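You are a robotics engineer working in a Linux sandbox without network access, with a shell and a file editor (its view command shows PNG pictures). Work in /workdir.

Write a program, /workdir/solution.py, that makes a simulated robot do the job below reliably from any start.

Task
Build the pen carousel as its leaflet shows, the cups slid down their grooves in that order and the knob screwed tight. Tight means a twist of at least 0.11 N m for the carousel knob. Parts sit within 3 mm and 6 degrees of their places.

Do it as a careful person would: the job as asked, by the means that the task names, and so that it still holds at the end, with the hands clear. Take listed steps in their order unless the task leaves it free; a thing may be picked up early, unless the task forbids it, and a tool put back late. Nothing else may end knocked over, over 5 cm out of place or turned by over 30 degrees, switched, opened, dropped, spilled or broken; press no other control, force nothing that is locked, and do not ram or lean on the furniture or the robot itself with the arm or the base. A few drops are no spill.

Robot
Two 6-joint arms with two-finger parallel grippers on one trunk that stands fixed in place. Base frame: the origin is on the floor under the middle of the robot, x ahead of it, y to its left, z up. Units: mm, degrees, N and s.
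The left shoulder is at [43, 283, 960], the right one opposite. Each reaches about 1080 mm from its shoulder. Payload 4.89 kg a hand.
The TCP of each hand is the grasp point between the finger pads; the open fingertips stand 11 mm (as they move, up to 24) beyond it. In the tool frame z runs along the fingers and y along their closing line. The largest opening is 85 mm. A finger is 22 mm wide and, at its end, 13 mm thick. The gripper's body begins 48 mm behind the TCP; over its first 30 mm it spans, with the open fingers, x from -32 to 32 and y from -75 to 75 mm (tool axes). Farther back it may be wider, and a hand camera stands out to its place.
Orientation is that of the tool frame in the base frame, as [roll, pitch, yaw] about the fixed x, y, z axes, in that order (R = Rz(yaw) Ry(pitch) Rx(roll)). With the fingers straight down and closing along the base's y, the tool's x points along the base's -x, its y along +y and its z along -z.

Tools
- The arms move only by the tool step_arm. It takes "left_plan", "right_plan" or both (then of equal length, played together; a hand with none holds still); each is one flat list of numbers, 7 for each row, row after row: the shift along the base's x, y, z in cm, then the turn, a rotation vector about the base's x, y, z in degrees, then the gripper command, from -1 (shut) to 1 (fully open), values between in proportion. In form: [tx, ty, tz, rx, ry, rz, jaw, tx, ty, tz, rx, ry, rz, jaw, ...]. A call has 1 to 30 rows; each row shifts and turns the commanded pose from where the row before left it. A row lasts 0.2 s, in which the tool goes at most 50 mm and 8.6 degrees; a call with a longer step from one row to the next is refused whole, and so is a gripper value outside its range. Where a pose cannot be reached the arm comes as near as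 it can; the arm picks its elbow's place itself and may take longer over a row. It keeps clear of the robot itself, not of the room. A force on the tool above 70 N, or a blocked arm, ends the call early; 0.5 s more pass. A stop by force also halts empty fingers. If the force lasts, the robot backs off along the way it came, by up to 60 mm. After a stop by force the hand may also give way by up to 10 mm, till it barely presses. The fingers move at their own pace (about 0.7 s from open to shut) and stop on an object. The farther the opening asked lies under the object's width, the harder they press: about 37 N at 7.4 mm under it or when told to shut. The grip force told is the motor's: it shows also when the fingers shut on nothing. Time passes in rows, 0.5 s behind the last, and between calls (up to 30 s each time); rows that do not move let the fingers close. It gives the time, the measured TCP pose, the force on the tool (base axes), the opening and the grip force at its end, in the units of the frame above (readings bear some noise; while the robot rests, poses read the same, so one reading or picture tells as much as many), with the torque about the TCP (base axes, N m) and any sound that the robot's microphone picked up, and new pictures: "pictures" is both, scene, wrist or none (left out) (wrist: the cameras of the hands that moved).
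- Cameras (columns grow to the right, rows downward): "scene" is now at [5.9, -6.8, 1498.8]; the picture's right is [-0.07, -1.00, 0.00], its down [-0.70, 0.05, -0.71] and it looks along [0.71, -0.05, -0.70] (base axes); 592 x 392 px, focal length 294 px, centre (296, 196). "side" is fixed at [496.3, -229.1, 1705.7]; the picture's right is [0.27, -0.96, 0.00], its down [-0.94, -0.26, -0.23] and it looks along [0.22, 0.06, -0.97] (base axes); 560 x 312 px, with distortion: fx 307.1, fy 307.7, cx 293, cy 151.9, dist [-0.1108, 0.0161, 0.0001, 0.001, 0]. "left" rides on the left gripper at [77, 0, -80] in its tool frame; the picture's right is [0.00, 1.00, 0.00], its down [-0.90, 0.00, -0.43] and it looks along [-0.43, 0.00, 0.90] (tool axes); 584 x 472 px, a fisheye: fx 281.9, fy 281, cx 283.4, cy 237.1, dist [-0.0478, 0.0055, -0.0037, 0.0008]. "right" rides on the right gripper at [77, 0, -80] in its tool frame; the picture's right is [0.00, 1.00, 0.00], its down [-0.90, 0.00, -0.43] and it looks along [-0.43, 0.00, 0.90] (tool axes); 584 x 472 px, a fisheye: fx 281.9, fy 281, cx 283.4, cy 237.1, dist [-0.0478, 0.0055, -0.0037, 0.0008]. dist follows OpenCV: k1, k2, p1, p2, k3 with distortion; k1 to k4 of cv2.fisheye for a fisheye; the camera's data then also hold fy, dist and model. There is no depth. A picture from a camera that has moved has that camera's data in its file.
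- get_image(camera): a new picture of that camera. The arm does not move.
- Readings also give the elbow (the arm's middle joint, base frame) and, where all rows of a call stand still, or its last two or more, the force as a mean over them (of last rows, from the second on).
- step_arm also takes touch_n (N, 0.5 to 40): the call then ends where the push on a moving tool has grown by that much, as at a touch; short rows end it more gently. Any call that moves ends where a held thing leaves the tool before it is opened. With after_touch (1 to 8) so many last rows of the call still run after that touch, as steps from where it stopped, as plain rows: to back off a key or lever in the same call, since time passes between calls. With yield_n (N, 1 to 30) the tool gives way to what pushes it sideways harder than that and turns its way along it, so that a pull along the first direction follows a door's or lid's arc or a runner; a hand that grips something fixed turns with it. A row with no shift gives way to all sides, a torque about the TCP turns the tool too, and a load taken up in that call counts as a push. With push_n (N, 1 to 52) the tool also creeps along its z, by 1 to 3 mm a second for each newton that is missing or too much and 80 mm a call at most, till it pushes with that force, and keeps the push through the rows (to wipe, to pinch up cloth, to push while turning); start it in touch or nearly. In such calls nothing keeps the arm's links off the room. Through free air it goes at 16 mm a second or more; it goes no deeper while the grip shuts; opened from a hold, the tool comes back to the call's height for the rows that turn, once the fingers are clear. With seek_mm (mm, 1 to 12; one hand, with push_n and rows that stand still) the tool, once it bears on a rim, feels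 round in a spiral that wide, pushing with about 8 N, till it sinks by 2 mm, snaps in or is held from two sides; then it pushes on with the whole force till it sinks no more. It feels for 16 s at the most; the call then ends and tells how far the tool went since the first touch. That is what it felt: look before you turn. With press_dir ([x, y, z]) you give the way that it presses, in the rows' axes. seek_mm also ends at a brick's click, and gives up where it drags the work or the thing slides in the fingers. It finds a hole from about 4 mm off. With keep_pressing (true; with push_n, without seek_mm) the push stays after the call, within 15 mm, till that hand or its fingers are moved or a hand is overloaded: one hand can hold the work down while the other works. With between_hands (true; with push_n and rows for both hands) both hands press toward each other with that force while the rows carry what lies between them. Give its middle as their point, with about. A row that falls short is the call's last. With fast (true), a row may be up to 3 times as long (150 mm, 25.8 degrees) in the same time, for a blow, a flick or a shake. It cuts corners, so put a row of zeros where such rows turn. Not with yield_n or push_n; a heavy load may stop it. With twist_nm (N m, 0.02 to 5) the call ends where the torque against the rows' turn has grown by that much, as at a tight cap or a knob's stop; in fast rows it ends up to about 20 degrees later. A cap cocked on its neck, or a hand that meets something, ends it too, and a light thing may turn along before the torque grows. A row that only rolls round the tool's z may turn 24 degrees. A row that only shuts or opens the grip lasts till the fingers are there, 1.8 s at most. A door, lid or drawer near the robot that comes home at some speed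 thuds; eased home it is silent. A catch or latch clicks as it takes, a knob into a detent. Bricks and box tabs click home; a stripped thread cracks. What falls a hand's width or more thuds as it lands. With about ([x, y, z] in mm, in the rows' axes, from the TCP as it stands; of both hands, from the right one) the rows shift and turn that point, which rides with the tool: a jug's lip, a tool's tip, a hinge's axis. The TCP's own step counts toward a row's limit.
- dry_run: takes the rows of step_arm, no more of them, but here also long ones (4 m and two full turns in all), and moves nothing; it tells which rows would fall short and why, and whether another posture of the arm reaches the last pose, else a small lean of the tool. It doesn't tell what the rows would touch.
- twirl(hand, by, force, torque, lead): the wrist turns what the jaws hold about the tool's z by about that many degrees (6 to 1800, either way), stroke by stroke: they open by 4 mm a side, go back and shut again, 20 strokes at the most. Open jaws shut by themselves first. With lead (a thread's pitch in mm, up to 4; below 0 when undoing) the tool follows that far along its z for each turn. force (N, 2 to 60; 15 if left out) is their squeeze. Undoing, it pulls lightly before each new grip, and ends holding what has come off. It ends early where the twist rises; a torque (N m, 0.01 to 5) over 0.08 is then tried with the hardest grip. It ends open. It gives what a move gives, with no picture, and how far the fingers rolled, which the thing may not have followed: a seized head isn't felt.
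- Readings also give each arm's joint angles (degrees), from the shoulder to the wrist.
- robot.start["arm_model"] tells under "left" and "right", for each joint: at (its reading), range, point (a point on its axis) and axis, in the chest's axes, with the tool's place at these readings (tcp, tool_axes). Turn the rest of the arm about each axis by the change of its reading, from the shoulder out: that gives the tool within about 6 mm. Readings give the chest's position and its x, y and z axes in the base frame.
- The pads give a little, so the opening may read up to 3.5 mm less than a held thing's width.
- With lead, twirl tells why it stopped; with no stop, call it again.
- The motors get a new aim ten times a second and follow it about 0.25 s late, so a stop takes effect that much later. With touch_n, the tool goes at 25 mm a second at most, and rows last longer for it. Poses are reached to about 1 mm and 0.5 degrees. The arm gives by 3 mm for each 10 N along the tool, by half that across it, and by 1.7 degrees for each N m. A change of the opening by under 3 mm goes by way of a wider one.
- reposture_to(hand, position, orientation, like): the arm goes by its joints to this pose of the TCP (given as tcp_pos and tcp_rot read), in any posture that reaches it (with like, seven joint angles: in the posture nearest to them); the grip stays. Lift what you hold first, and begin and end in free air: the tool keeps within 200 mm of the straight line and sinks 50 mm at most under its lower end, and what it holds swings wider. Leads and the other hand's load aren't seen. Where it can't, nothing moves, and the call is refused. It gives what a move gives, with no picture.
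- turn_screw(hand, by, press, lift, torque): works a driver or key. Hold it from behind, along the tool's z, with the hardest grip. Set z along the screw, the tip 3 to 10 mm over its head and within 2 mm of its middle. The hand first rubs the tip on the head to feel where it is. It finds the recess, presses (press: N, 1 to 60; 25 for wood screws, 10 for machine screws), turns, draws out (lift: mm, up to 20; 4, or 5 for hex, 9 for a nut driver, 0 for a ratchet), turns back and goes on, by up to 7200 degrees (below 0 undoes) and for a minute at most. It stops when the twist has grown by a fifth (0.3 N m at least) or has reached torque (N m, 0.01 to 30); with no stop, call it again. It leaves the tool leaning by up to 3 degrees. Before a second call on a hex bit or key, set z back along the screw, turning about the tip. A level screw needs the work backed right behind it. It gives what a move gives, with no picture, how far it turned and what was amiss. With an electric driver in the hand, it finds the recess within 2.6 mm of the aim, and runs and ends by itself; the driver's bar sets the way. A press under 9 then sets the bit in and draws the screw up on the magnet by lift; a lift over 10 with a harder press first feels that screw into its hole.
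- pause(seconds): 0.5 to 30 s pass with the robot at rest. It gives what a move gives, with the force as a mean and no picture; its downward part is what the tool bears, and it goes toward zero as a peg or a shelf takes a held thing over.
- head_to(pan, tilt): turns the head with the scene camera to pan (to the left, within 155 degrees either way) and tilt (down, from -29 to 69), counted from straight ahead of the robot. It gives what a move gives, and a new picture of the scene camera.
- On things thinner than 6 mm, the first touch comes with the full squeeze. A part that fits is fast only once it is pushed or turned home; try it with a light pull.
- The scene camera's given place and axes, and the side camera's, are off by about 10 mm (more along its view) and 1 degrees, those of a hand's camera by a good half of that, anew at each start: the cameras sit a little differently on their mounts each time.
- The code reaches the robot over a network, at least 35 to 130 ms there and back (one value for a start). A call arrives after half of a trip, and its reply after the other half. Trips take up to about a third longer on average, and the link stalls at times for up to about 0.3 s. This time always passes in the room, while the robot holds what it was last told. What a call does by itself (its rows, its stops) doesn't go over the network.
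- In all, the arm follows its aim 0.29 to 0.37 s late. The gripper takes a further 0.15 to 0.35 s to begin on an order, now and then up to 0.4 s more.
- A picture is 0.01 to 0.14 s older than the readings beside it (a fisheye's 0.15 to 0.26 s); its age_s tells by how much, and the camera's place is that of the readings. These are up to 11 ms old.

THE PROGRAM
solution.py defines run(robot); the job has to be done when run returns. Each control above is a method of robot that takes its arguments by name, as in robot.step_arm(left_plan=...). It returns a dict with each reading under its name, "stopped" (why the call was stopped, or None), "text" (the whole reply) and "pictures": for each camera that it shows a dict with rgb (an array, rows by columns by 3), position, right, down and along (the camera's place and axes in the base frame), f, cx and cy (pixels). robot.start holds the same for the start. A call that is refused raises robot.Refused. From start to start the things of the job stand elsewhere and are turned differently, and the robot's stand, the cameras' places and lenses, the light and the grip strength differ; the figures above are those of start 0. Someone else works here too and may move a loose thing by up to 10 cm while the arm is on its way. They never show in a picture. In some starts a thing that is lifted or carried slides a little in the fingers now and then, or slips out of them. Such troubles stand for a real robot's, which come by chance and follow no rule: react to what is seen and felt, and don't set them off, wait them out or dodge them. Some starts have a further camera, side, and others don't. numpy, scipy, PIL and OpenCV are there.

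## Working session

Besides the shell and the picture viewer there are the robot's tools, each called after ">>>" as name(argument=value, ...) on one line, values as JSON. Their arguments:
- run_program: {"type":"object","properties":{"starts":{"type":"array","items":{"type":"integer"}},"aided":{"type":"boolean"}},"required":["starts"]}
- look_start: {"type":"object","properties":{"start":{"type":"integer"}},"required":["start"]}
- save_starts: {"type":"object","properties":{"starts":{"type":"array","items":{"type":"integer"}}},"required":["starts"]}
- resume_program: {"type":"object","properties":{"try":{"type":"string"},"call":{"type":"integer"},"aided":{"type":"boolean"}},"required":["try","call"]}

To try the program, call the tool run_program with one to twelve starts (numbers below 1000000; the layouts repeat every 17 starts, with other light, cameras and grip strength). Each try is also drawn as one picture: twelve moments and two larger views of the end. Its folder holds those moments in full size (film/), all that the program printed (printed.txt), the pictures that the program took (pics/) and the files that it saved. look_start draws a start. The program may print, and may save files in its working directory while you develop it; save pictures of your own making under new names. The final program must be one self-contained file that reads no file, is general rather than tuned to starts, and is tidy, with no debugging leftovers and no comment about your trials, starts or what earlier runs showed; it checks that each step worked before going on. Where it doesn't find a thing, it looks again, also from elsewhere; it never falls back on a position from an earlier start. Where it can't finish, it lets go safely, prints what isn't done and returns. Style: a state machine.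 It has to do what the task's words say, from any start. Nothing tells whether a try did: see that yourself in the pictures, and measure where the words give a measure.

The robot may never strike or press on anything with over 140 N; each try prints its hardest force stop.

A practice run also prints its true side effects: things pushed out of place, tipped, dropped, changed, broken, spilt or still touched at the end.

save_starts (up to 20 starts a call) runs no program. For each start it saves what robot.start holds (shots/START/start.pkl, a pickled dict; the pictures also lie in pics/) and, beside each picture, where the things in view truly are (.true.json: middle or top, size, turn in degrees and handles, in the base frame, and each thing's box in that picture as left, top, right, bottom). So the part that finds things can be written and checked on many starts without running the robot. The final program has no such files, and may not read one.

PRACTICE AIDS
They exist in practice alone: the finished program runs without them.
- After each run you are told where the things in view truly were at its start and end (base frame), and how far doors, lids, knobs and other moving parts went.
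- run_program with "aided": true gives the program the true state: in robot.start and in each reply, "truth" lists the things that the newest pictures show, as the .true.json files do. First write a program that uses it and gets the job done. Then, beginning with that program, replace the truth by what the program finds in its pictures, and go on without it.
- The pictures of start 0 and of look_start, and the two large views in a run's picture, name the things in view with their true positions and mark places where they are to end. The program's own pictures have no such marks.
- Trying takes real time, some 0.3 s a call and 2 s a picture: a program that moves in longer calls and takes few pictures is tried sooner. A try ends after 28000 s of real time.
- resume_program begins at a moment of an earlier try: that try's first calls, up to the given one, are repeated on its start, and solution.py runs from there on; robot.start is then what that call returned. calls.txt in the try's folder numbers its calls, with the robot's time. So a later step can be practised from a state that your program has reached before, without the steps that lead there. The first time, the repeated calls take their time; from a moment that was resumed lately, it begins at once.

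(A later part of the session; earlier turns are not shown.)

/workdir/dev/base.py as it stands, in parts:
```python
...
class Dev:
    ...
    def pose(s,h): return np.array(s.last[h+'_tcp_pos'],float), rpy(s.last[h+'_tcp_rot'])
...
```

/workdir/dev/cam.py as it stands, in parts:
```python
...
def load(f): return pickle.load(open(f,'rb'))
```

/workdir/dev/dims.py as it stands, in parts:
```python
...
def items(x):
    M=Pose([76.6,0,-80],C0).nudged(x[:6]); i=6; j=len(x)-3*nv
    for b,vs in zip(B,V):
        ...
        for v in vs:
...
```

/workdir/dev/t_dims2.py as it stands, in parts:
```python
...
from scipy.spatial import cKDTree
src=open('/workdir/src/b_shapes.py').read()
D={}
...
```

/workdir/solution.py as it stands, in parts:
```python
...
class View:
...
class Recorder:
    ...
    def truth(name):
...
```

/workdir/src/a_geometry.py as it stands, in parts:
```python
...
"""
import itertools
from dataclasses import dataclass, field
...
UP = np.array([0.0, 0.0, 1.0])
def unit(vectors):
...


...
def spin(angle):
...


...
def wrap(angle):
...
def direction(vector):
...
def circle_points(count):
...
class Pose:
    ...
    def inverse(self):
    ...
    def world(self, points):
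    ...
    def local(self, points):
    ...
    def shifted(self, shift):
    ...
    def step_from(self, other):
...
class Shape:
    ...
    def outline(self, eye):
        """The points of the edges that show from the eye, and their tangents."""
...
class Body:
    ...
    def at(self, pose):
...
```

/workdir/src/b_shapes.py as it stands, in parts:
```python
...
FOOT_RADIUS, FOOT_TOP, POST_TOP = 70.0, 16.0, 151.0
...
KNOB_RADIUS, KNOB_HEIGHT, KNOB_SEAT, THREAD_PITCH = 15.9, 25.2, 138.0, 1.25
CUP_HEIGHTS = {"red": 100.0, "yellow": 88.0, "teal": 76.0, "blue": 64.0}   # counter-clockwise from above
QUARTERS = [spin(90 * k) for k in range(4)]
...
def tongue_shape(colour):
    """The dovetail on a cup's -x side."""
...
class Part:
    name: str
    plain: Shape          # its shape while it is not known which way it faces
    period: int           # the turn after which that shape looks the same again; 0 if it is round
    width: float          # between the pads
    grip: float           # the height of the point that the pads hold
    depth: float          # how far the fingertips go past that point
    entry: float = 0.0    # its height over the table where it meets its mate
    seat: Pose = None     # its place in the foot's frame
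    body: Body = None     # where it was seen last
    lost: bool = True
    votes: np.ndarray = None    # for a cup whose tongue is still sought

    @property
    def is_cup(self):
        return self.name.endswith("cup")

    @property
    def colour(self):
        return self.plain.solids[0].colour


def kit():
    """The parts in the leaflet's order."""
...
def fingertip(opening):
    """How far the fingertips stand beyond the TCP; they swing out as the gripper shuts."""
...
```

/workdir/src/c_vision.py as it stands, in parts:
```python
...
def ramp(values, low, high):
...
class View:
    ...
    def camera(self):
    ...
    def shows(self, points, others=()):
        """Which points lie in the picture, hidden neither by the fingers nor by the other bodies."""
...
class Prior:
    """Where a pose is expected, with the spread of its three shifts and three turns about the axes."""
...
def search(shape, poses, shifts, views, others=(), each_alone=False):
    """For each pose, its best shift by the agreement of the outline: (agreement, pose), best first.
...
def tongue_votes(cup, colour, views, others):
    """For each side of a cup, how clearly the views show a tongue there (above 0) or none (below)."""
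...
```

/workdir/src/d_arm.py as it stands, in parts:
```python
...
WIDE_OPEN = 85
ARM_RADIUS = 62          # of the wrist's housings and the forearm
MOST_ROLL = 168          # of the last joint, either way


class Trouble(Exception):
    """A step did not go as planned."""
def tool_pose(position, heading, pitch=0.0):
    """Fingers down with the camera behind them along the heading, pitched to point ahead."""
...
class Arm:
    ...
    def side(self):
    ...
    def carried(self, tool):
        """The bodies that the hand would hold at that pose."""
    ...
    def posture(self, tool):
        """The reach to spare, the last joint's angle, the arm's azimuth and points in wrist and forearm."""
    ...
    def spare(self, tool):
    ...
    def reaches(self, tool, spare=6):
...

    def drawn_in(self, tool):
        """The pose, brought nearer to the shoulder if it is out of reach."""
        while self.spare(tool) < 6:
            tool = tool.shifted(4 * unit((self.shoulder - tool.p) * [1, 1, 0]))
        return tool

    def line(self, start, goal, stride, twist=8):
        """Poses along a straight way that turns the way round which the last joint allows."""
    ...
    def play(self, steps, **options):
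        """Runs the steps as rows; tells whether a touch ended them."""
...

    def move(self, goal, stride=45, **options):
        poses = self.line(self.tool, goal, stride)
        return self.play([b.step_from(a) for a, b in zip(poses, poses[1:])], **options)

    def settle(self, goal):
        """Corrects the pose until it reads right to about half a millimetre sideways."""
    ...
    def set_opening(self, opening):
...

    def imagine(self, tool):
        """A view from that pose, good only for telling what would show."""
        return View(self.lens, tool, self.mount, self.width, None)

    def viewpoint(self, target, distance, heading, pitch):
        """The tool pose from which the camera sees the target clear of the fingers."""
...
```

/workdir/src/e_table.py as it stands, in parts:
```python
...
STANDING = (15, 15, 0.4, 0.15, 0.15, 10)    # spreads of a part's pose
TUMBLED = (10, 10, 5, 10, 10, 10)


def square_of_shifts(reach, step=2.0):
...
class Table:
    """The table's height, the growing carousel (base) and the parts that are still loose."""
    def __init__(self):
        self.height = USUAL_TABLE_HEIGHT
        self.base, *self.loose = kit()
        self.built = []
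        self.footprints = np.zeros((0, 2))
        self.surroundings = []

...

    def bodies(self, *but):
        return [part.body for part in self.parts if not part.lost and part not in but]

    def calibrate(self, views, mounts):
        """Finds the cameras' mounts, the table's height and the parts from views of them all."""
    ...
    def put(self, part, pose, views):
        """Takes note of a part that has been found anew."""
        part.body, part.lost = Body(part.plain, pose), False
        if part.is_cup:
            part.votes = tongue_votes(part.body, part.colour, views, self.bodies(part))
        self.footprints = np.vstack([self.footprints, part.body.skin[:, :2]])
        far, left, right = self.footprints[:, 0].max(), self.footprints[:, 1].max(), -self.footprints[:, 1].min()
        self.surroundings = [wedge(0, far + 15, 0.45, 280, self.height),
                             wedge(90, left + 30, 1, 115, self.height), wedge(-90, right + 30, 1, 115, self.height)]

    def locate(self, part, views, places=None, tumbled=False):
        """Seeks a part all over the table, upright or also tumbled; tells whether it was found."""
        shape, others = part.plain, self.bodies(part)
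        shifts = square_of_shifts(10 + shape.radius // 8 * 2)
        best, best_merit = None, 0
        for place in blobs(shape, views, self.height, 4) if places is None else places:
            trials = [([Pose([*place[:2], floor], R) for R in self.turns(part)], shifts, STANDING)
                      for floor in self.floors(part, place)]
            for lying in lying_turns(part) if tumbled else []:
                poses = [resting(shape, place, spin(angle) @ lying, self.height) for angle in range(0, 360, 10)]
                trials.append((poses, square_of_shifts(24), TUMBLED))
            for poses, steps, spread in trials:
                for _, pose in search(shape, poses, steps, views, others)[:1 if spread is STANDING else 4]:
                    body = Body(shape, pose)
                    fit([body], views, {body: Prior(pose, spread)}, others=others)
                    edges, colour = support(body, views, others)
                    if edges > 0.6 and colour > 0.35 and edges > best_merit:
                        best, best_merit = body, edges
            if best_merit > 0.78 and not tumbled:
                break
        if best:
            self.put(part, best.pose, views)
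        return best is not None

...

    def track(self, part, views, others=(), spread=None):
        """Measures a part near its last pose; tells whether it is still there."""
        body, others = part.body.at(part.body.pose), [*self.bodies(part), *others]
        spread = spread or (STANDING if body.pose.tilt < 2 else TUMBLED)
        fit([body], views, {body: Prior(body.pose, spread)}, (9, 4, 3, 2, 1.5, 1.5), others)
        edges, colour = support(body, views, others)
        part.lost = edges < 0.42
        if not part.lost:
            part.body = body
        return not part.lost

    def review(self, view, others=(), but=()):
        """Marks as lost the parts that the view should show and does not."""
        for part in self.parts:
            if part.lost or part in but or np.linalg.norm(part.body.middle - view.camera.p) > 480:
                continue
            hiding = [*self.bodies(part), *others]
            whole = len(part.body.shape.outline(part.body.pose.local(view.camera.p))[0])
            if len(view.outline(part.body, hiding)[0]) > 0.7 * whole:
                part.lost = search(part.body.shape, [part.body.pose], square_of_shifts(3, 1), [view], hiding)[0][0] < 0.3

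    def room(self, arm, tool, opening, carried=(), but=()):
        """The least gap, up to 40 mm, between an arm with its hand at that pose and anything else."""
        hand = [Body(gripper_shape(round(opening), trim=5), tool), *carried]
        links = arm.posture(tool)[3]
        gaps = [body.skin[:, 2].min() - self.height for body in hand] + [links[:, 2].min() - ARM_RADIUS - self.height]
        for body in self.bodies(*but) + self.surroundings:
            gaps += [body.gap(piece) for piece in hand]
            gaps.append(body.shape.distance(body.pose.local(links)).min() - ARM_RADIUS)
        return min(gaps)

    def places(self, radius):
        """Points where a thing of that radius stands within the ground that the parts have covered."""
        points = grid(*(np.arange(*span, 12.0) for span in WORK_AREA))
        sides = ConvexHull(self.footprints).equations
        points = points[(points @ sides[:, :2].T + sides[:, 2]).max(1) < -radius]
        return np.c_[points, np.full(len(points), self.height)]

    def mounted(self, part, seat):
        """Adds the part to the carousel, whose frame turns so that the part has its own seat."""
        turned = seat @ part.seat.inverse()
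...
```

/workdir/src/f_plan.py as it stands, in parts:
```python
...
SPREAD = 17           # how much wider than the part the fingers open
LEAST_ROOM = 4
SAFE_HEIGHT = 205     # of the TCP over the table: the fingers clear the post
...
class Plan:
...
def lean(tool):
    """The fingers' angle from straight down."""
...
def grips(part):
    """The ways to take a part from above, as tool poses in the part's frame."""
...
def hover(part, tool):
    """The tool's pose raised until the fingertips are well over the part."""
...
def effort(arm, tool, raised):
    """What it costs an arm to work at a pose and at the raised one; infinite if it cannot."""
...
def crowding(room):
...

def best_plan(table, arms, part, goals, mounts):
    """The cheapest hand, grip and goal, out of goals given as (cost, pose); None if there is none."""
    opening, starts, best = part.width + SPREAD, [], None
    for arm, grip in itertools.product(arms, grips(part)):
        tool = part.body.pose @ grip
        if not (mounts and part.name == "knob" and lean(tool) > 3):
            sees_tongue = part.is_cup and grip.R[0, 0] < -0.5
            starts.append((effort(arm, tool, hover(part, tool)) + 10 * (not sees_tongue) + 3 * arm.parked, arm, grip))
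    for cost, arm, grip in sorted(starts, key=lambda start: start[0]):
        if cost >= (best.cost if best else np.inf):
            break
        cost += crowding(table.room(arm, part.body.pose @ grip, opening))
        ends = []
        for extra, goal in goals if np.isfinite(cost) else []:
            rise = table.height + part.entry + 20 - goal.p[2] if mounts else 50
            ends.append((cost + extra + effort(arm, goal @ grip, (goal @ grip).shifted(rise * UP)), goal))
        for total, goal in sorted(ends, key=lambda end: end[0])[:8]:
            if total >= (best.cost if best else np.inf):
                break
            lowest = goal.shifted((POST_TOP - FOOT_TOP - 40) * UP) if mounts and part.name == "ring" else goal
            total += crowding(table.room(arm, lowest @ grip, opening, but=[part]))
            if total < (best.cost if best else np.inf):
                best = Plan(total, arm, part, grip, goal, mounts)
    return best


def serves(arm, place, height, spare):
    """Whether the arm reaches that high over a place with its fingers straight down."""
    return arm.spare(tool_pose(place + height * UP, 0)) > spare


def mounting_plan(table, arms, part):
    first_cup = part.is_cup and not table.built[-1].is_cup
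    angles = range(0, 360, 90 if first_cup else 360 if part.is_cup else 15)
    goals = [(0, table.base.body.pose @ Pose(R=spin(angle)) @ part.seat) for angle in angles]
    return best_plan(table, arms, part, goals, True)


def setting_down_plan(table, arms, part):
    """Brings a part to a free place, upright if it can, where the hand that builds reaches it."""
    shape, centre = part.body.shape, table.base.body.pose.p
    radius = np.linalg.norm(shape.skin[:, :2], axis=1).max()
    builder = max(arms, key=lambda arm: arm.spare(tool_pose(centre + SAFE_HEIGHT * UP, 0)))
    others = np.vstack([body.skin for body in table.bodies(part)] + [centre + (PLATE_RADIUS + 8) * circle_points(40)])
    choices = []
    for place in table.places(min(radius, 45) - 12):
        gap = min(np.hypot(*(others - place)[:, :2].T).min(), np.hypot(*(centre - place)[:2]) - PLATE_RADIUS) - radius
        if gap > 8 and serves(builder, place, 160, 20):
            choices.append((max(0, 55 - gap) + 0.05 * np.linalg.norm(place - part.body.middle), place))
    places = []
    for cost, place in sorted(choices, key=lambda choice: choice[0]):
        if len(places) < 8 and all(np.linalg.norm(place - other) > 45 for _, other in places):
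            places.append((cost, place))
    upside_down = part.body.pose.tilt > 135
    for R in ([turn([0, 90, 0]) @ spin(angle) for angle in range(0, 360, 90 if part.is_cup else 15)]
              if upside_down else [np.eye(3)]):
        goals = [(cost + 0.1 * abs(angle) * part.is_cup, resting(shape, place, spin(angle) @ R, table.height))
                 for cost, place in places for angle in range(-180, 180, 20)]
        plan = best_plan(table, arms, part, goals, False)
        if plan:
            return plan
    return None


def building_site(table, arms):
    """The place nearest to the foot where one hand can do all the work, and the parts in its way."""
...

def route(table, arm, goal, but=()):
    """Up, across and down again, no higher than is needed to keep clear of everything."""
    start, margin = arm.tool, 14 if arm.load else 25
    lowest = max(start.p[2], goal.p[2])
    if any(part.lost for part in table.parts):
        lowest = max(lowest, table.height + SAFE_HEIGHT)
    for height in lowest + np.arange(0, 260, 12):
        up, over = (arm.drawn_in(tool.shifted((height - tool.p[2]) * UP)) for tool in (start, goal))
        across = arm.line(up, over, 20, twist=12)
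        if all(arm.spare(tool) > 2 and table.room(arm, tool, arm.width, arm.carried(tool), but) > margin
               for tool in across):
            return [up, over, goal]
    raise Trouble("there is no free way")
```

```bash
cd /workdir && python3 - <<'EOF'
import re
def sub(f, a, b, n=1):
    s=open(f).read(); assert a in s, (f,a); open(f,'w').write(s.replace(a,b,n))
# --- shapes
sub('src/b_shapes.py','''    votes: np.ndarray = None    # for a cup whose tongue is still sought
''','''    votes: np.ndarray = None    # for a cup: how clearly each side has shown a tongue, the likeliest first
    close_views: list = field(default_factory=list)    # taken to settle that
''')
sub('src/b_shapes.py','''    @property
    def colour(self):
        return self.plain.solids[0].colour
''','''    @property
    def colour(self):
        return self.plain.solids[0].colour

    @property
    def facing_is_known(self):
        if not self.is_cup or len(self.close_views) > 4:
            return True
        return self.votes[0] > max(0.5, self.votes[1:].max() + 0.9)
''')
# --- arm
sub('src/d_arm.py','''    def move(self, goal, stride=45, **options):
        poses = self.line(self.tool, goal, stride)
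        return self.play([b.step_from(a) for a, b in zip(poses, poses[1:])], **options)
''','''    def follow(self, poses, **options):
        return self.play([b.step_from(a) for a, b in zip(poses, poses[1:])], **options)

    def move(self, goal, stride=45, **options):
        return self.follow(self.line(self.tool, goal, stride), **options)

    def rise(self, height, stride=25):
        """Goes straight up, as far as the reach allows."""
        way = self.line(self.tool, self.tool.shifted(height * UP), stride)
        self.follow([self.drawn_in(tool, 2) for tool in way])
''')
sub('src/d_arm.py','''    def drawn_in(self, tool):
        """The pose, brought nearer to the shoulder if it is out of reach."""
        while self.spare(tool) < 6:
            tool = tool.shifted(4 * unit((self.shoulder - tool.p) * [1, 1, 0]))
        return tool
''','''    def drawn_in(self, tool, spare=6):
        """The pose, brought nearer to the shoulder if it is out of reach."""
        while self.spare(tool) < spare:
            tool = tool.shifted(2 * unit((self.shoulder - tool.p) * [1, 1, 0]))
        return tool
''')
sub('src/d_arm.py','''        return View(self.lens, tool, self.mount, self.width, None)
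''','''        view = View(self.lens, tool, self.mount, self.width, None)
        view.hiding += self.carried(tool)
        return view
''')
sub('src/d_arm.py','''    def imagine(self, tool):''','''    def measure_load(self, view):
        """Finds where the held part sits in the fingers; tells whether the view shows it."""
        body, = self.carried(view.pose)
        closing = view.pose.R[:, 1]
        across = unit(np.cross(closing, body.pose.R[:, 2]))
        prior = Prior(body.pose, HELD, np.stack([across, closing, np.cross(across, closing)], 1))
        fit([body], [view], {body: prior}, (18, 6, 3, 3, 2, 2, 1.5, 1.5))
        seen = support(body, [view])[0] > 0.4
        if seen:
            self.load = body.at(view.pose.inverse() @ body.pose)
        view.hiding += self.carried(view.pose)
        return seen

    def imagine(self, tool):''')
sub('src/d_arm.py','''MOST_ROLL = 168          # of the last joint, either way
''','''MOST_ROLL = 168          # of the last joint, either way
HELD = (4, 1.5, 4, 0.7, 4, 2)    # spreads of a held part's pose; the second axis is the closing line
''')
# --- table
sub('src/e_table.py','''        self.built = []
''','''        self.built = []
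        self.held = None
''')
sub('src/e_table.py','''    def bodies(self, *but):
        return [part.body for part in self.parts if not part.lost and part not in but]
''','''    @property
    def lost(self):
        return [part for part in self.parts if part.lost]

    def bodies(self, *but):
        return [part.body for part in self.parts if not part.lost and part not in (*but, self.held)]
''')
sub('src/e_table.py','''        part.body, part.lost = Body(part.plain, pose), False
        if part.is_cup:
            part.votes = tongue_votes(part.body, part.colour, views, self.bodies(part))
''','''        part.body, part.lost = Body(part.plain, pose), False
        part.votes, part.close_views = np.zeros(4), []
        self.vote(part, views)
''')
sub('src/e_table.py','''    def locate(self''','''    def vote(self, part, views):
        """Turns a cup's frame so that its likeliest tongue lies on the -x side."""
        if part.is_cup:
            votes = part.votes + tongue_votes(Body(part.plain, part.body.pose), part.colour, views, self.bodies(part))
            part.votes = np.roll(votes, -votes.argmax())
            shape = part.plain + tongue_shape(part.colour) if part.facing_is_known else part.plain
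            part.body = Body(shape, part.body.pose @ Pose(R=QUARTERS[votes.argmax()]))

    def locate(self''')
s=open('src/e_table.py').read()
a=s.index('    def track(self'); b=s.index('    def room(self')
s=s[:a]+'''    def track(self, part, views, others=(), spread=None):
        """Measures a part near its last pose; tells whether it is still there."""
        body, others = part.body.at(part.body.pose), [*self.bodies(part), *others]
        if spread is None:
            spread = STANDING if body.pose.tilt < 1 and body.pose.p[2] < self.height + 3 else TUMBLED
        fit([body], views, {body: Prior(body.pose, spread)}, (9, 4, 3, 2, 1.5, 1.5), others)
        part.lost = support(body, views, others)[0] < 0.42
        if not part.lost:
            part.body = body
            self.vote(part, views)
        return not part.lost

    def seats(self, part):
        """The places that the next part may take on the carousel."""
        first_cup = part.is_cup and not self.built[-1].is_cup
        angles = range(0, 360, 90 if first_cup else 360 if part.is_cup else 15)
        return [self.base.body.pose @ Pose(R=spin(angle)) @ part.seat for angle in angles]

    def seated(self, part, views):
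        """The seat in which the views show the part, or None."""
        others = self.bodies(part)
        seats = self.seats(part)[:None if part.period else 1]
        if not part.is_cup and part.period:
            seats = [seats[0] @ Pose(R=spin(angle)) for angle in range(0, part.period, 3)]
        seat = search(part.plain, seats, square_of_shifts(1, 1), views, others)[0][1]
        seat = min(seats, key=lambda other: np.linalg.norm(other.step_from(seat)))
        body = Body(part.plain, seat)
        fit([body], views, {body: Prior(seat, SEATED)}, (4, 3, 2, 1.5, 1.5), others)
        error = body.pose.step_from(seat)
        if support(body, views, others)[0] < 0.5 or np.abs(error[:3]).max() > 2.3 or body.pose.tilt > 4:
            return None
        if part.is_cup and (abs(error[5]) > 4 or tongue_votes(body, part.colour, views, others)[1:].max() > 0.8):
            return None
        return seat if part.is_cup else Pose(seat.p, spin(error[5]) @ seat.R)

    def review(self, view):
        """Marks as lost the loose parts that the view should show and does not."""
        for part in self.loose:
            if part.lost or part is self.held or np.linalg.norm(part.body.middle - view.camera.p) > 400:
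                continue
            others = self.bodies(part)
            whole = len(part.body.shape.outline(part.body.pose.local(view.camera.p))[0])
            if len(view.outline(part.body, others)[0]) > 0.7 * whole:
                part.lost = search(part.body.shape, [part.body.pose], square_of_shifts(3, 1), [view], others)[0][0] < 0.3

'''+s[b:]
s=s.replace('''TUMBLED = (10, 10, 5, 10, 10, 10)
''','''TUMBLED = (10, 10, 5, 10, 10, 10)
SEATED = (0.5, 0.5, 5, 1, 1, 3)
''')
open('src/e_table.py','w').write(s)

# --- plan
s=open('src/f_plan.py').read()
a=s.index('def best_plan'); b=s.index('def serves')
s=s[:a]+'''def best_plan(table, arms, part, goals, mounts):
    """The cheapest hand, grip and goal, out of goals given as (cost, pose); None if there is none.
    A part that is in a hand already keeps its grip."""
    opening, best = part.width + SPREAD, None
    starts = [(0, arm, arm.load.pose.inverse()) for arm in arms if arm.load]
    for arm, grip in () if starts else itertools.product(arms, grips(part)):
        tool = part.body.pose @ grip
        if not (mounts and part.name == "knob" and lean(tool) > 3):
            sees_tongue = part.is_cup and grip.R[0, 0] < -0.5
            starts.append((effort(arm, tool, hover(part, tool)) + 10 * (not sees_tongue) + 3 * arm.parked, arm, grip))
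    for cost, arm, grip in sorted(starts, key=lambda start: start[0]):
        if cost >= (best.cost if best else np.inf):
            break
        cost += 0 if arm.load else crowding(table.room(arm, part.body.pose @ grip, opening))
        ends = []
        for extra, goal in goals if np.isfinite(cost) else []:
            rise = table.height + part.entry + 20 - goal.p[2] if mounts else 50
            ends.append((cost + extra + effort(arm, goal @ grip, (goal @ grip).shifted(rise * UP)), goal))
        for total, goal in sorted(ends, key=lambda end: end[0])[:8]:
            if total >= (best.cost if best else np.inf):
                break
            lowest = goal.shifted((POST_TOP - FOOT_TOP - 40) * UP) if mounts and part.name == "ring" else goal
            total += crowding(table.room(arm, lowest @ grip, opening, but=[part]))
            if total < (best.cost if best else np.inf):
                best = Plan(total, arm, part, grip, goal, mounts)
    return best


'''+s[b:]
a=s.index('def mounting_plan'); b=s.index('def setting_down_plan')
s=s[:a]+'''def mounting_plan(table, arms, part):
    return best_plan(table, arms, part, [(0, seat) for seat in table.seats(part)], True)


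'''+s[b:]
a=s.index('def route')
s=s[:a]+'''def route(table, arm, goal, stride):
    """The legs of a way up, across and down again, no higher than is needed to keep clear."""
    start, margin = arm.tool, 14 if arm.load else 25
    lowest = max(start.p[2], goal.p[2], table.height + SAFE_HEIGHT * bool(table.lost))
    for height in lowest + np.arange(0, 260, 12):
        up, over = (tool.shifted((height - tool.p[2]) * UP) for tool in (start, goal))
        across = (arm.drawn_in(tool, 3) for tool in arm.line(up, over, 20, twist=12))
        if all(table.room(arm, tool, arm.width, arm.carried(tool)) > margin for tool in across):
            legs = [arm.line(a, b, stride) for a, b in ((start, up), (up, over), (over, goal))
                    if np.linalg.norm(b.step_from(a)) > 0.5]
            return [[arm.drawn_in(tool, 3) for tool in leg] for leg in legs]
    raise Trouble("there is no free way")


def viewpoints(arm, target, distance, pitches):
    """Tool poses that look at a target from all sides."""
    return [arm.drawn_in(arm.viewpoint(target, distance, heading, pitch), 10)
            for heading in range(0, 360, 30) for pitch in pitches]


def vantage(table, choices, merit, earlier=()):
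    """Out of the choices (arm, tool), the free one whose view has most merit and is unlike the earlier ones."""
    def worth(choice):
        arm, tool = choice
        view = arm.imagine(tool)
        novelty = min([1, *(ramp(np.linalg.norm(view.camera.p - other.camera.p), 0, 150) for other in earlier)])
        way = np.linalg.norm(tool.step_from(arm.tool)) + 300 * arm.parked
        return merit(view) * novelty * np.exp(-way / 2000)

    for arm, tool in sorted((choice for choice in choices if choice[0].reaches(choice[1])), key=worth, reverse=True):
        if table.room(arm, tool, arm.width, arm.carried(tool)) > (14 if arm.load else 25):
            return arm, tool
    raise Trouble("there is no free place to look from")


'''
open('src/f_plan.py','w').write(s)
EOF
cat > src/g_job.py <<'EOF'
# ------------------------------------------------------------------ the job

SURVEY = ((480, 0, 0), (380, -80, 5), (430, 0, 28), (380, 80, 5), (360, 170, -5))    # distance, heading, pitch
PROBES = [(0, 0), (0, 0), (1.3, 0), (0, 1.3), (0, -1.3), (-1.3, 0), (1.5, 1.8), (1.5, -1.8), (-1.5, 1.8), (-1.5, -1.8)]
DOVETAIL_PLAY = 1.5      # a tongue finds its groove best this far outside its final place
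TIGHT = 0.2              # N m
MOST_TROUBLES, MOST_STATES = 20, 400


class Job:
    """The state machine. Each state is a method that returns the next state."""

    def __init__(self, robot):
        self.robot, readings = robot, dict(robot.start)
        self.arms = [Arm(robot, name, readings) for name in ("left", "right")]
        self.arm = self.arms[0]      # the one at work
        self.table = Table()
        self.plan = None
        self.views = []              # of the carousel, while a part is being put on it
        self.searches = Counter()

    def run(self):
        state, troubles = self.survey, 0
        for _ in range(MOST_STATES):
            try:
                state = state()
            except (Trouble, self.robot.Refused) as trouble:
                print(f"{state.__name__}: {trouble}")
                troubles += 1
                state = self.recover if troubles < MOST_TROUBLES else None
            if state is None:
                break
        self.withdraw()
        for part in self.table.loose:
            print(f"Not done: the {part.name} is not in its place.")
        if not self.table.loose:
            print("The carousel is built and its knob is tight.")

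    # ---- moving and looking

    def travel(self, arm, goal):
        for leg in route(self.table, arm, goal, 25 if arm.load else 42):
            arm.follow(leg)

    def park(self, arm):
        if not arm.parked:
            self.travel(arm, tool_pose([480, 520 * arm.side, 1080], 0))
            arm.parked = True

    def go(self, arm, goal):
        """Brings a hand to a pose, with the other arm out of its way."""
        for other in self.arms:
            if other is not arm:
                self.park(other)
        self.arm, arm.parked = arm, False
        self.travel(arm, goal)

    def look(self):
        view = self.arm.look(self.table.height)
        if self.arm.load and not self.arm.measure_load(view):
            raise Trouble(f"the {self.table.held.name} does not show in the hand")
        return view

    def look_from(self, choices, merit, earlier=()):
        self.go(*vantage(self.table, choices, merit, earlier))
        return self.look()

    def look_all_over(self):
        views = []
        for arm in sorted(self.arms, key=lambda arm: arm.parked):
            target = np.array([780, 145 * arm.side - 55, self.table.height + 10])
            for distance, heading, pitch in SURVEY:
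                self.go(arm, arm.drawn_in(arm.viewpoint(target, distance, -arm.side * heading, pitch)))
                views.append(self.look())
        return views

    def holding(self, pose):
        """The tool pose that gives the held part this pose."""
        return pose @ self.arm.load.pose.inverse()

    def held_pose(self):
        return self.arm.tool @ self.arm.load.pose

    def let_go(self):
        """Opens the hand and draws it up; where the part is then remains to be seen."""
        arm, part = self.arm, self.table.held
        part.body, part.lost = part.body.at(self.held_pose()), True
        arm.load = self.table.held = None
        arm.set_opening(part.width + SPREAD)
        arm.rise(max(60, hover(part, arm.tool).p[2] - arm.tool.p[2]))

    # ---- states that find things and decide

    def survey(self):
        self.table.calibrate(self.look_all_over(), [arm.mount for arm in self.arms])
        return self.choose

    def choose(self):
        table, arms = self.table, self.arms
        if not table.surroundings:
            return self.survey
        if not table.loose:
            return None
        needed = table.base, table.loose[0]
        if any(part in needed or not self.searches[part] for part in table.lost):
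            return self.seek
        site, blockers = building_site(table, arms)
        relocate = np.linalg.norm(site - table.base.body.pose.p) > 1
        part = blockers[0] if blockers else table.base if relocate else table.loose[0]
        if blockers or table.held not in (None, part):
            self.plan = setting_down_plan(table, arms, table.held or part)
        elif relocate:
            goals = [(0, Pose(site, spin(angle) @ part.body.pose.R)) for angle in range(0, 360, 30)]
            self.plan = best_plan(table, arms, part, goals, False)
        elif not part.facing_is_known and not table.held:
            return self.examine
        else:
            self.plan = mounting_plan(table, arms, part) or setting_down_plan(table, arms, part)
        if self.plan is None:
            part.lost = part is not table.held
            raise Trouble(f"there is no way to handle the {part.name}")
        return self.carry if table.held else self.approach

    def seek(self):
        """Looks for a lost part: from where the hand is, from round its last place, then everywhere."""
        table, part = self.table, self.table.lost[0]
        self.searches[part] += 1
        views = [self.look()]
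        while part.body and len(views) < 5:
            if self.find(part, views[-3:]):
                return self.choose
            middle = np.r_[part.body.middle[:2], table.height + 30]
            area = middle + np.vstack([radius * circle_points(12) for radius in (30, 70, 110)])
            if table.held:
                above = np.r_[middle[:2], self.arm.tool.p[2] - self.held_pose().p[2] + table.height + POST_TOP + 40]
                choices = [(self.arm, Pose(above + shift, self.arm.tool.R)) for shift in square_of_shifts(150, 50)]
            else:
                choices = [(arm, tool) for arm in self.arms for tool in viewpoints(arm, middle, 360, (0, 15))]
            views.append(self.look_from(choices, lambda view: view.shows(area, table.bodies()).mean(), views))
        if table.held:
            raise Trouble(f"the {part.name} cannot be found with a full hand")
        views = self.look_all_over()
        for lost in table.lost:
            self.find(lost, views)
        if part.lost and self.searches[part] > 3:
            print(f"The {part.name} cannot be found.")
            return None
        return self.choose

    def find(self, part, views):
        """Tells whether the views show the part in its seat, near its last pose or somewhere else."""
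        table = self.table
        if part.seat and part is table.loose[0] and part.name != "knob" and not table.base.lost and part.body:
            table.track(table.base, views, [part.body])
            seat = None if table.base.lost else table.seated(part, views)
            table.base.lost = False
            if seat:
                table.mounted(part, seat)
                print(f"The {part.name} is in its place.")
                return True
        if not (part.body and table.track(part, views) or table.locate(part, views)
                or len(views) > 1 and table.locate(part, views, tumbled=True)):
            return False
        self.searches[part] = 0
        return True

    def examine(self):
        """Looks at the next cup from a new side to learn where its tongue is."""
        table, part = self.table, self.table.loose[0]
        tongues = [Body(tongue_shape(part.colour), part.body.pose @ Pose(R=Q)) for Q in QUARTERS]
        chances = np.exp(part.votes - part.votes[0])

        def merit(view):
            slant = ramp(np.linalg.norm(unit(part.body.middle - view.camera.p)[:2]), 0.2, 0.6)
            return slant * chances @ [len(view.outline(tongue, table.bodies())[0]) for tongue in tongues]

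        choices = [(arm, tool) for arm in self.arms for distance in (240, 320)
                   for tool in viewpoints(arm, part.body.middle, distance, (0, 20))]
        part.close_views.append(self.look_from(choices, merit, part.close_views))
        table.track(part, part.close_views[-1:])
        return self.choose

    # ---- states that move a part

    def approach(self):
        table, plan, part = self.table, self.plan, self.plan.part
        planned = part.body.pose
        self.go(plan.arm, hover(part, planned @ plan.grip))
        self.arm.set_opening(part.width + SPREAD)
        view = self.look()
        table.review(view)
        if not table.track(part, [view]):
            print(f"The {part.name} is not where it was.")
            return self.choose
        if np.abs(part.body.pose.step_from(planned)).max() > 5 or (plan.mounts and not part.facing_is_known):
            return self.choose
        return self.take

    def take(self):
        arm, part = self.arm, self.plan.part
        tool = part.body.pose @ self.plan.grip
        part.lost = True
        arm.move(tool, stride=8, touch_n=5)
        if arm.tool.p[2] > tool.p[2] + 3:
            raise Trouble(f"the fingers met something above the {part.name}")
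        arm.settle(Pose([*tool.p[:2], max(tool.p[2], arm.tool.p[2])], tool.R))
        arm.set_opening(0)
        if not -4.5 < arm.width - part.width < (8 if part.is_cup else 3):
            raise Trouble(f"the fingers did not close on the {part.name}")
        arm.load = part.body.at(arm.tool.inverse() @ part.body.pose)
        self.table.held, part.lost = part, False
        return self.carry

    def carry(self):
        """Takes the part over its goal; on the way to the carousel it looks where that stands now."""
        table, plan, base = self.table, self.plan, self.table.base
        if not plan.mounts:
            self.go(self.arm, self.holding(plan.goal.shifted(25 * UP)))
            return self.set_down
        above = self.holding(plan.goal).shifted((table.height + plan.part.entry + 20 - plan.goal.p[2]) * UP)
        choices = [(self.arm, above.shifted(shift + lift * UP)) for shift in square_of_shifts(135, 45) for lift in (0, 45)]

        def merit(view):
            points = view.outline(base.body, table.bodies(base))[0]
            points = points[points[:, 2] > table.height + (FOOT_TOP + 20) * (len(table.built) > 1)]
            return (np.linalg.norm(points - view.camera.p, axis=1) ** -0.5).sum()

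        self.views = [self.look_from(choices, merit)]
        return self.mate if self.follow_base() else self.choose

    def follow_base(self):
        """Measures the carousel anew and moves the goal with it; tells whether the plan still holds."""
        base = self.table.base
        before = base.body.pose
        if not self.table.track(base, self.views):
            print("The carousel is not where it was.")
            return False
        self.plan.goal = base.body.pose @ before.inverse() @ self.plan.goal
        return np.linalg.norm(base.body.pose.p - before.p) < 10

    def at_entry(self, height, offset=(0, 0)):
        """The tool pose that holds the part that high over where it meets its mate."""
        goal, part = self.plan.goal, self.plan.part
        place = goal.world([offset[0] + DOVETAIL_PLAY * part.is_cup, offset[1], 0])
        return self.holding(Pose([*place[:2], self.table.height + part.entry + height], goal.R))

    def depth(self):
        return self.table.height + self.plan.part.entry - self.held_pose().p[2]

    def mate(self):
        """Lines the part up and feels for the post or the groove, from beside if need be."""
        arm, part = self.arm, self.plan.part
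        needed = 1.5 if part.name == "knob" else 3.5
        self.go(arm, self.at_entry(20))
        for offset in PROBES:
            arm.move(self.at_entry(8), stride=10)
            self.views[1:] = [self.look()]
            if not self.follow_base():
                arm.rise(20)
                return self.choose
            arm.settle(self.at_entry(4, offset))
            for _ in range(3):
                arm.move(arm.tool.shifted((self.depth() - 7) * UP), stride=0.6, touch_n=2.5)
                if self.depth() > -2:
                    break
            if self.depth() > needed:
                return self.screw if part.name == "knob" else self.slide
            arm.rise(self.depth() + 8, stride=5)
        raise Trouble(f"the {part.name} does not go on")

    def slide(self):
        """Slides the part down to its seat, or as far as the hand has room, and lets it go."""
        table, arm, part = self.table, self.arm, self.plan.part
        tool = self.holding(self.plan.goal)
        if not part.is_cup:
            tool = Pose([*arm.tool.p[:2], tool.p[2]], arm.tool.R)
        end = tool.shifted(-2 * UP)
        while end.p[2] < arm.tool.p[2] and table.room(arm, end, part.width + SPREAD) < LEAST_ROOM - 1:
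            end = end.shifted(2 * UP)
        for _ in range(4):
            if not arm.move(end, stride=4, touch_n=8) or arm.tool.p[2] < end.p[2] + 4:
                break
            give = np.clip(0.15 * arm.force, -1, 1) * [1, 1, 0]
            arm.move(arm.tool.shifted(give + 2 * UP))
            end = end.shifted(give)
        self.let_go()
        return self.choose

    def set_down(self):
        arm, goal = self.arm, self.plan.goal
        self.look()
        arm.move(self.holding(goal.shifted(10 * UP)), stride=5, touch_n=5)
        arm.move(self.holding(goal.shifted(-3 * UP)), stride=1, touch_n=4)
        if self.held_pose().p[2] > goal.p[2] + 5:
            raise Trouble("something is in the way on the table")
        self.let_go()
        return self.choose

    def screw(self):
        """Turns the knob down its thread, centring the hand on it between turns, until it is tight."""
        table, arm, knob = self.table, self.arm, self.plan.part
        knob.body = knob.body.at(self.held_pose())
        for _ in range(8):
            arm.load = table.held = None
            arm.opening, knob.lost = knob.width + SPREAD, True
            stopped = arm.call("twirl", hand=arm.name, by=720, force=15, torque=TIGHT, lead=THREAD_PITCH)
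            view = self.look()
            if not table.track(knob, [view], spread=(3, 3, 5, 1, 1, 3)):
                raise Trouble("the knob has left the post")
            gap = knob.body.pose.p[2] - table.height - KNOB_SEAT
            if "twist" in stopped and gap < 2.3:
                table.mounted(knob, table.seats(knob)[0])
                return self.choose
            if stopped:
                raise Trouble(f"the knob sticks {gap:.0f} mm above its seat: {stopped}")
            grip = knob.body.pose.p + (knob.grip + fingertip(knob.width) - knob.depth) * UP
            arm.settle(tool_pose(grip, direction(arm.tool.R[:, 1]) - 90))
        raise Trouble("the knob does not get tight")

    # ---- states for when something has gone wrong

    def recover(self):
        """Draws the hand up. A part that is still in it is set down, to be taken afresh."""
        arm, part = self.arm, self.table.held
        if part and arm.width < part.width - 6:
            self.let_go()
        elif part:
            self.plan = setting_down_plan(self.table, self.arms, part)
            if self.plan is None:
                raise Trouble(f"there is no place to set the {part.name} down")
            return self.carry
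        else:
            arm.set_opening(max(arm.opening, min(arm.width + SPREAD, WIDE_OPEN)))
            arm.rise(max(1, self.table.height + SAFE_HEIGHT - arm.tool.p[2]))
        return self.choose

    def withdraw(self):
        """Lowers what the hand still holds until it rests, lets go and takes the hands clear."""
        try:
            if self.table.held:
                self.arm.move(self.arm.tool.shifted((self.table.height - self.held_pose().p[2]) * UP), 5, touch_n=4)
                self.let_go()
            for arm in self.arms:
                self.park(arm)
        except (Trouble, self.robot.Refused) as trouble:
            print(f"Not done: the hands could not be taken clear ({trouble}).")


def run(robot):
    Job(robot).run()
EOF
sed -i 's/^import itertools$/import itertools\nfrom collections import Counter/' src/a_geometry.py
cat > dev/harness.py <<'EOF'


# ---- development harness (not part of the final program)
import pickle, time, io, traceback, builtins, functools
np.set_printoptions(precision=2, suppress=True, linewidth=220)
LOG = open('trace.txt', 'w')
def print(*a):
    builtins.print(*a, file=LOG); LOG.flush()
TRUE_NAMES = {'foot': 'carousel foot', 'ring': 'bearing ring', 'turntable': 'carousel turntable', 'knob': 'carousel knob',
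              **{c + ' cup': c + ' pen cup' for c in CUP_HEIGHTS}}
class Recorder:
    def __init__(s, robot):
        s.robot, s.start, s.Refused = robot, robot.start, robot.Refused
        s.file = open('log.pkl', 'wb'); s.truth = {}; s.n = 0; s.t = 0; s.dump('start', {}, robot.start)
    def dump(s, name, kw, reply):
        if name in ('get_image', 'start'):
            for t in reply.get('truth') or []: s.truth[t['name']] = dict(t, n=s.n)
        r = dict(reply); s.t = r.get('time', s.t)
        if r.get('pictures'):
            r['pictures'] = {k: dict(p, rgb=cv2.imencode('.png', p['rgb'])[1].tobytes()) for k, p in r['pictures'].items()}
        pickle.dump((name, kw, r), s.file); s.file.flush()
    def __getattr__(s, name):
        def call(**kw):
            reply = getattr(s.robot, name)(**kw); s.n += 1; s.dump(name, kw, reply)
            for key in ('heard', 'out of reach', 'fingers rolled'):
                if key in reply['text']: print('   #', s.n, [l[:150] for l in reply['text'].split('\n') if key in l])
            if name == 'step_arm' and 'touch_n' in kw or name == 'twirl':
                h = kw.get('hand') or ('left' if 'left_plan' in kw else 'right'); j = REC['job']
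                print('   #', s.n, name, kw.get('touch_n', ''), 'STOP' if reply['stopped'] else '', reply[h + '_tcp_pos'], 'F', reply[h + '_wrist_force'], 'M', reply[h + '_moment'],
                      'depth %.1f' % (j.table.height + j.plan.part.entry - (Pose(reply[h + '_tcp_pos'], j.arm.tool.R) @ j.arm.load.pose).p[2]) if j.arm.load else '')
            return reply
        return call
REC = {}
def truth_of(part):
    name = part.name
    if name == 'foot' and len(REC['job'].table.built) > 1: name = 'turntable'
    t = REC['r'].truth.get(TRUE_NAMES[name])
    return t if t and t['n'] >= REC['r'].n - 1 else None
def versus(part, pose):
    t = truth_of(part)
    if not t: return ''
    own = {'foot': POST_TOP / 2, 'ring': 4.5, 'turntable': 56, 'knob': 12.7}
    if part.is_cup: c = pose.world([-3, 0, CUP_HEIGHTS[part.colour] / 2])
    elif part.name == 'foot' and len(REC['job'].table.built) > 1: c = pose.world([0, 0, 56 + 24.7])
    else: c = pose.world([0, 0, own[part.name]])
    y = wrap(direction(pose.R[:, 0]) - t['yaw'])
    if not part.is_cup: y = (y + 45) % 90 - 45 if part.period else 0
    return 'ERR %s yaw %.1f tilt %.1f/%s' % ((c - t['centre']).round(1), y, pose.tilt, t['tilt'])
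def wrap_method(cls, name, after):
    f = getattr(cls, name)
    @functools.wraps(f)
    def g(*a, **k):
        out = f(*a, **k); after(out, *a, **k); return out
    setattr(cls, name, g)
def state_logger(name):
    f = getattr(Job, name)
    @functools.wraps(f)
    def g(s):
        t0 = time.process_time()
        if name != 'choose': print('[%d t=%.0f] %s' % (REC['r'].n, REC['r'].t, name), s.arm.name, s.plan.part.name if s.plan and name not in ('seek', 'examine') else [p.name for p in s.table.lost])
        out = f(s)
        if name in ('choose', 'recover') and out and out.__name__ in ('approach', 'carry'):
            p = s.plan; a = p.part.body.pose @ p.grip; b = p.goal @ p.grip
            print('   plan %s %s mounts=%s cost %.0f lean %.0f->%.0f roll %.0f->%.0f from' % (p.arm.name, p.part.name, p.mounts, p.cost, lean(a), lean(b), p.arm.posture(a)[1], p.arm.posture(b)[1]), p.part.body.pose.p.round(), 'to', p.goal.p.round(), 'cpu %.1f' % (time.process_time() - t0))
        return out
    setattr(Job, name, g)
for _n in 'survey choose seek examine approach take carry mate slide set_down screw recover inspect unscrew'.split():
    if hasattr(Job, _n): state_logger(_n)
_support = support
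def support(*a, **k):
    REC['support'] = np.array(_support(*a, **k)); return tuple(REC['support'])
wrap_method(Table, 'track', lambda out, s, part, *a, **k: print('   track', part.name, out, REC['support'], part.body.pose.p, versus(part, part.body.pose), part.votes if part.is_cup else ''))
wrap_method(Table, 'locate', lambda out, s, part, *a, **k: print('   locate', part.name, out, *((part.body.pose.p, 'tilt %.0f' % part.body.pose.tilt, versus(part, part.body.pose), part.votes if part.is_cup else '') if out else ())))
wrap_method(Table, 'calibrate', lambda out, s, v, m: print('   table', s.height, [x.pose.p for x in m]))
_fit = fit
def fit(bodies, views, priors, *a, **k):
    _fit(bodies, views, priors, *a, **k); REC['step'] = bodies[0].pose.step_from(priors[bodies[0]].pose)
wrap_method(Table, 'seated', lambda out, s, part, v: print('   seated', part.name, out is not None, REC['support'], REC['step']))
wrap_method(Arm, 'measure_load', lambda out, s, v: print('   load', out, REC['support'], 'at', s.load.pose.p, 'step', REC['step'], 'w', s.width, versus(REC['job'].table.held, v.pose @ s.load.pose)))
def run(robot):
    robot = REC['r'] = Recorder(robot); job = REC['job'] = Job(robot)
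    try: job.run()
    except Exception: print(traceback.format_exc())
    print('END t=%.0f calls %d cpu %.0f' % (robot.t, robot.n, time.process_time()))
    builtins.print('built', len(job.table.built), 't', robot.t)
EOF
cat > build.sh <<'EOF'
#!/bin/bash
# build.sh [final]: joins src/*.py (and the dev harness) into solution.py
cd /workdir
if [ "$1" = final ]; then cat src/*.py > solution.py; else cat src/*.py dev/harness.py dev/extra.py > solution.py 2>/dev/null; fi
python3 -m pyflakes solution.py 2>/dev/null | grep -v "imported but unused\|redefinition"
python3 -m py_compile solution.py && wc -l solution.py
EOF
chmod +x build.sh; touch dev/extra.py; ./build.sh
```

```text
1607 solution.py
```

>>> run_program(starts=[0,1], aided=true)

```text
start 0: the program ran to its end; ended at 182 s after 134 calls; force stops 0; side effects: none; picture: runs/016_start0/film.png
truly, at the start (base frame, mm): carousel foot middle [734.0, -96.0, 805.0], turned -98.0 degrees; bearing ring middle [623.0, 72.0, 734.0], turned -10.0 degrees; carousel turntable middle [804.0, 122.0, 786.0], turned -73.0 degrees; red pen cup middle [725.0, -292.0, 780.0], turned -96.0 degrees; yellow pen cup middle [849.0, -241.0, 774.0], turned 151.0 degrees; teal pen cup middle [904.0, -85.0, 768.0], turned 76.0 degrees; blue pen cup middle [639.0, -237.0, 762.0], turned -132.0 degrees; carousel knob middle [654.0, 199.0, 743.0], turned 172.0 degrees; teal washi tape roll middle [670.0, 300.0, 742.0], turned -90.0 degrees; yellow washi tape roll middle [780.0, 305.0, 737.0], turned -90.0 degrees; tape stand middle [710.0, 430.0, 761.0], turned -90.0 degrees; pink washi tape roll middle [860.0, 390.0, 737.0], turned -90.0 degrees
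truly, at the end (base frame, mm): carousel foot middle [734.0, -96.0, 805.0], turned -98.0 degrees; bearing ring middle [734.0, -96.0, 750.0], turned 45.0 degrees; carousel turntable middle [804.0, 122.0, 786.0], turned -73.0 degrees; red pen cup middle [725.0, -292.0, 780.0], turned -96.0 degrees; yellow pen cup middle [849.0, -241.0, 774.0], turned 151.0 degrees; teal pen cup middle [904.0, -85.0, 768.0], turned 76.0 degrees; blue pen cup middle [639.0, -237.0, 762.0], turned -132.0 degrees; carousel knob middle [654.0, 199.0, 743.0], turned 172.0 degrees; tape spindle middle [730.0, 570.0, 783.0], turned -90.0 degrees; tape stand middle [710.0, 430.0, 761.0], turned -90.0 degrees; teal washi tape roll middle [670.0, 300.0, 742.0], turned -90.0 degrees
built 1 t 182.4

start 1: the program ran to its end; ended at 185 s after 129 calls; force stops 0; side effects: none; picture: runs/016_start1/film.png
truly, at the start (base frame, mm): carousel foot middle [753.0, -27.0, 805.0], turned -94.0 degrees; bearing ring middle [617.0, -29.0, 734.0], turned 50.0 degrees; carousel turntable middle [833.0, 172.0, 786.0], turned -89.0 degrees; red pen cup middle [661.0, -270.0, 780.0], turned 118.0 degrees; yellow pen cup middle [639.0, -179.0, 774.0], turned 109.0 degrees; teal pen cup middle [804.0, -166.0, 768.0], turned 174.0 degrees; blue pen cup middle [892.0, -335.0, 762.0], turned -179.0 degrees; carousel knob middle [695.0, 158.0, 743.0], turned -102.0 degrees; teal washi tape roll middle [670.0, 300.0, 742.0], turned -90.0 degrees; yellow washi tape roll middle [780.0, 305.0, 737.0], turned -90.0 degrees; tape stand middle [710.0, 430.0, 761.0], turned -90.0 degrees; pink washi tape roll middle [860.0, 390.0, 737.0], turned -90.0 degrees
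truly, at the end (base frame, mm): carousel foot middle [753.0, -27.0, 805.0], turned -94.0 degrees; bearing ring middle [754.0, -26.0, 750.0], turned 161.0 degrees; carousel turntable middle [833.0, 172.0, 786.0], turned -89.0 degrees; red pen cup middle [661.0, -270.0, 780.0], turned 118.0 degrees; yellow pen cup middle [639.0, -179.0, 774.0], turned 109.0 degrees; teal pen cup middle [804.0, -166.0, 768.0], turned 174.0 degrees; blue pen cup middle [892.0, -335.0, 762.0], turned -179.0 degrees; carousel knob middle [695.0, 158.0, 743.0], turned -102.0 degrees; tape spindle middle [730.0, 570.0, 783.0], turned -90.0 degrees; tape stand middle [710.0, 430.0, 761.0], turned -90.0 degrees; teal washi tape roll middle [670.0, 300.0, 742.0], turned -90.0 degrees
built 1 t 184.8
```

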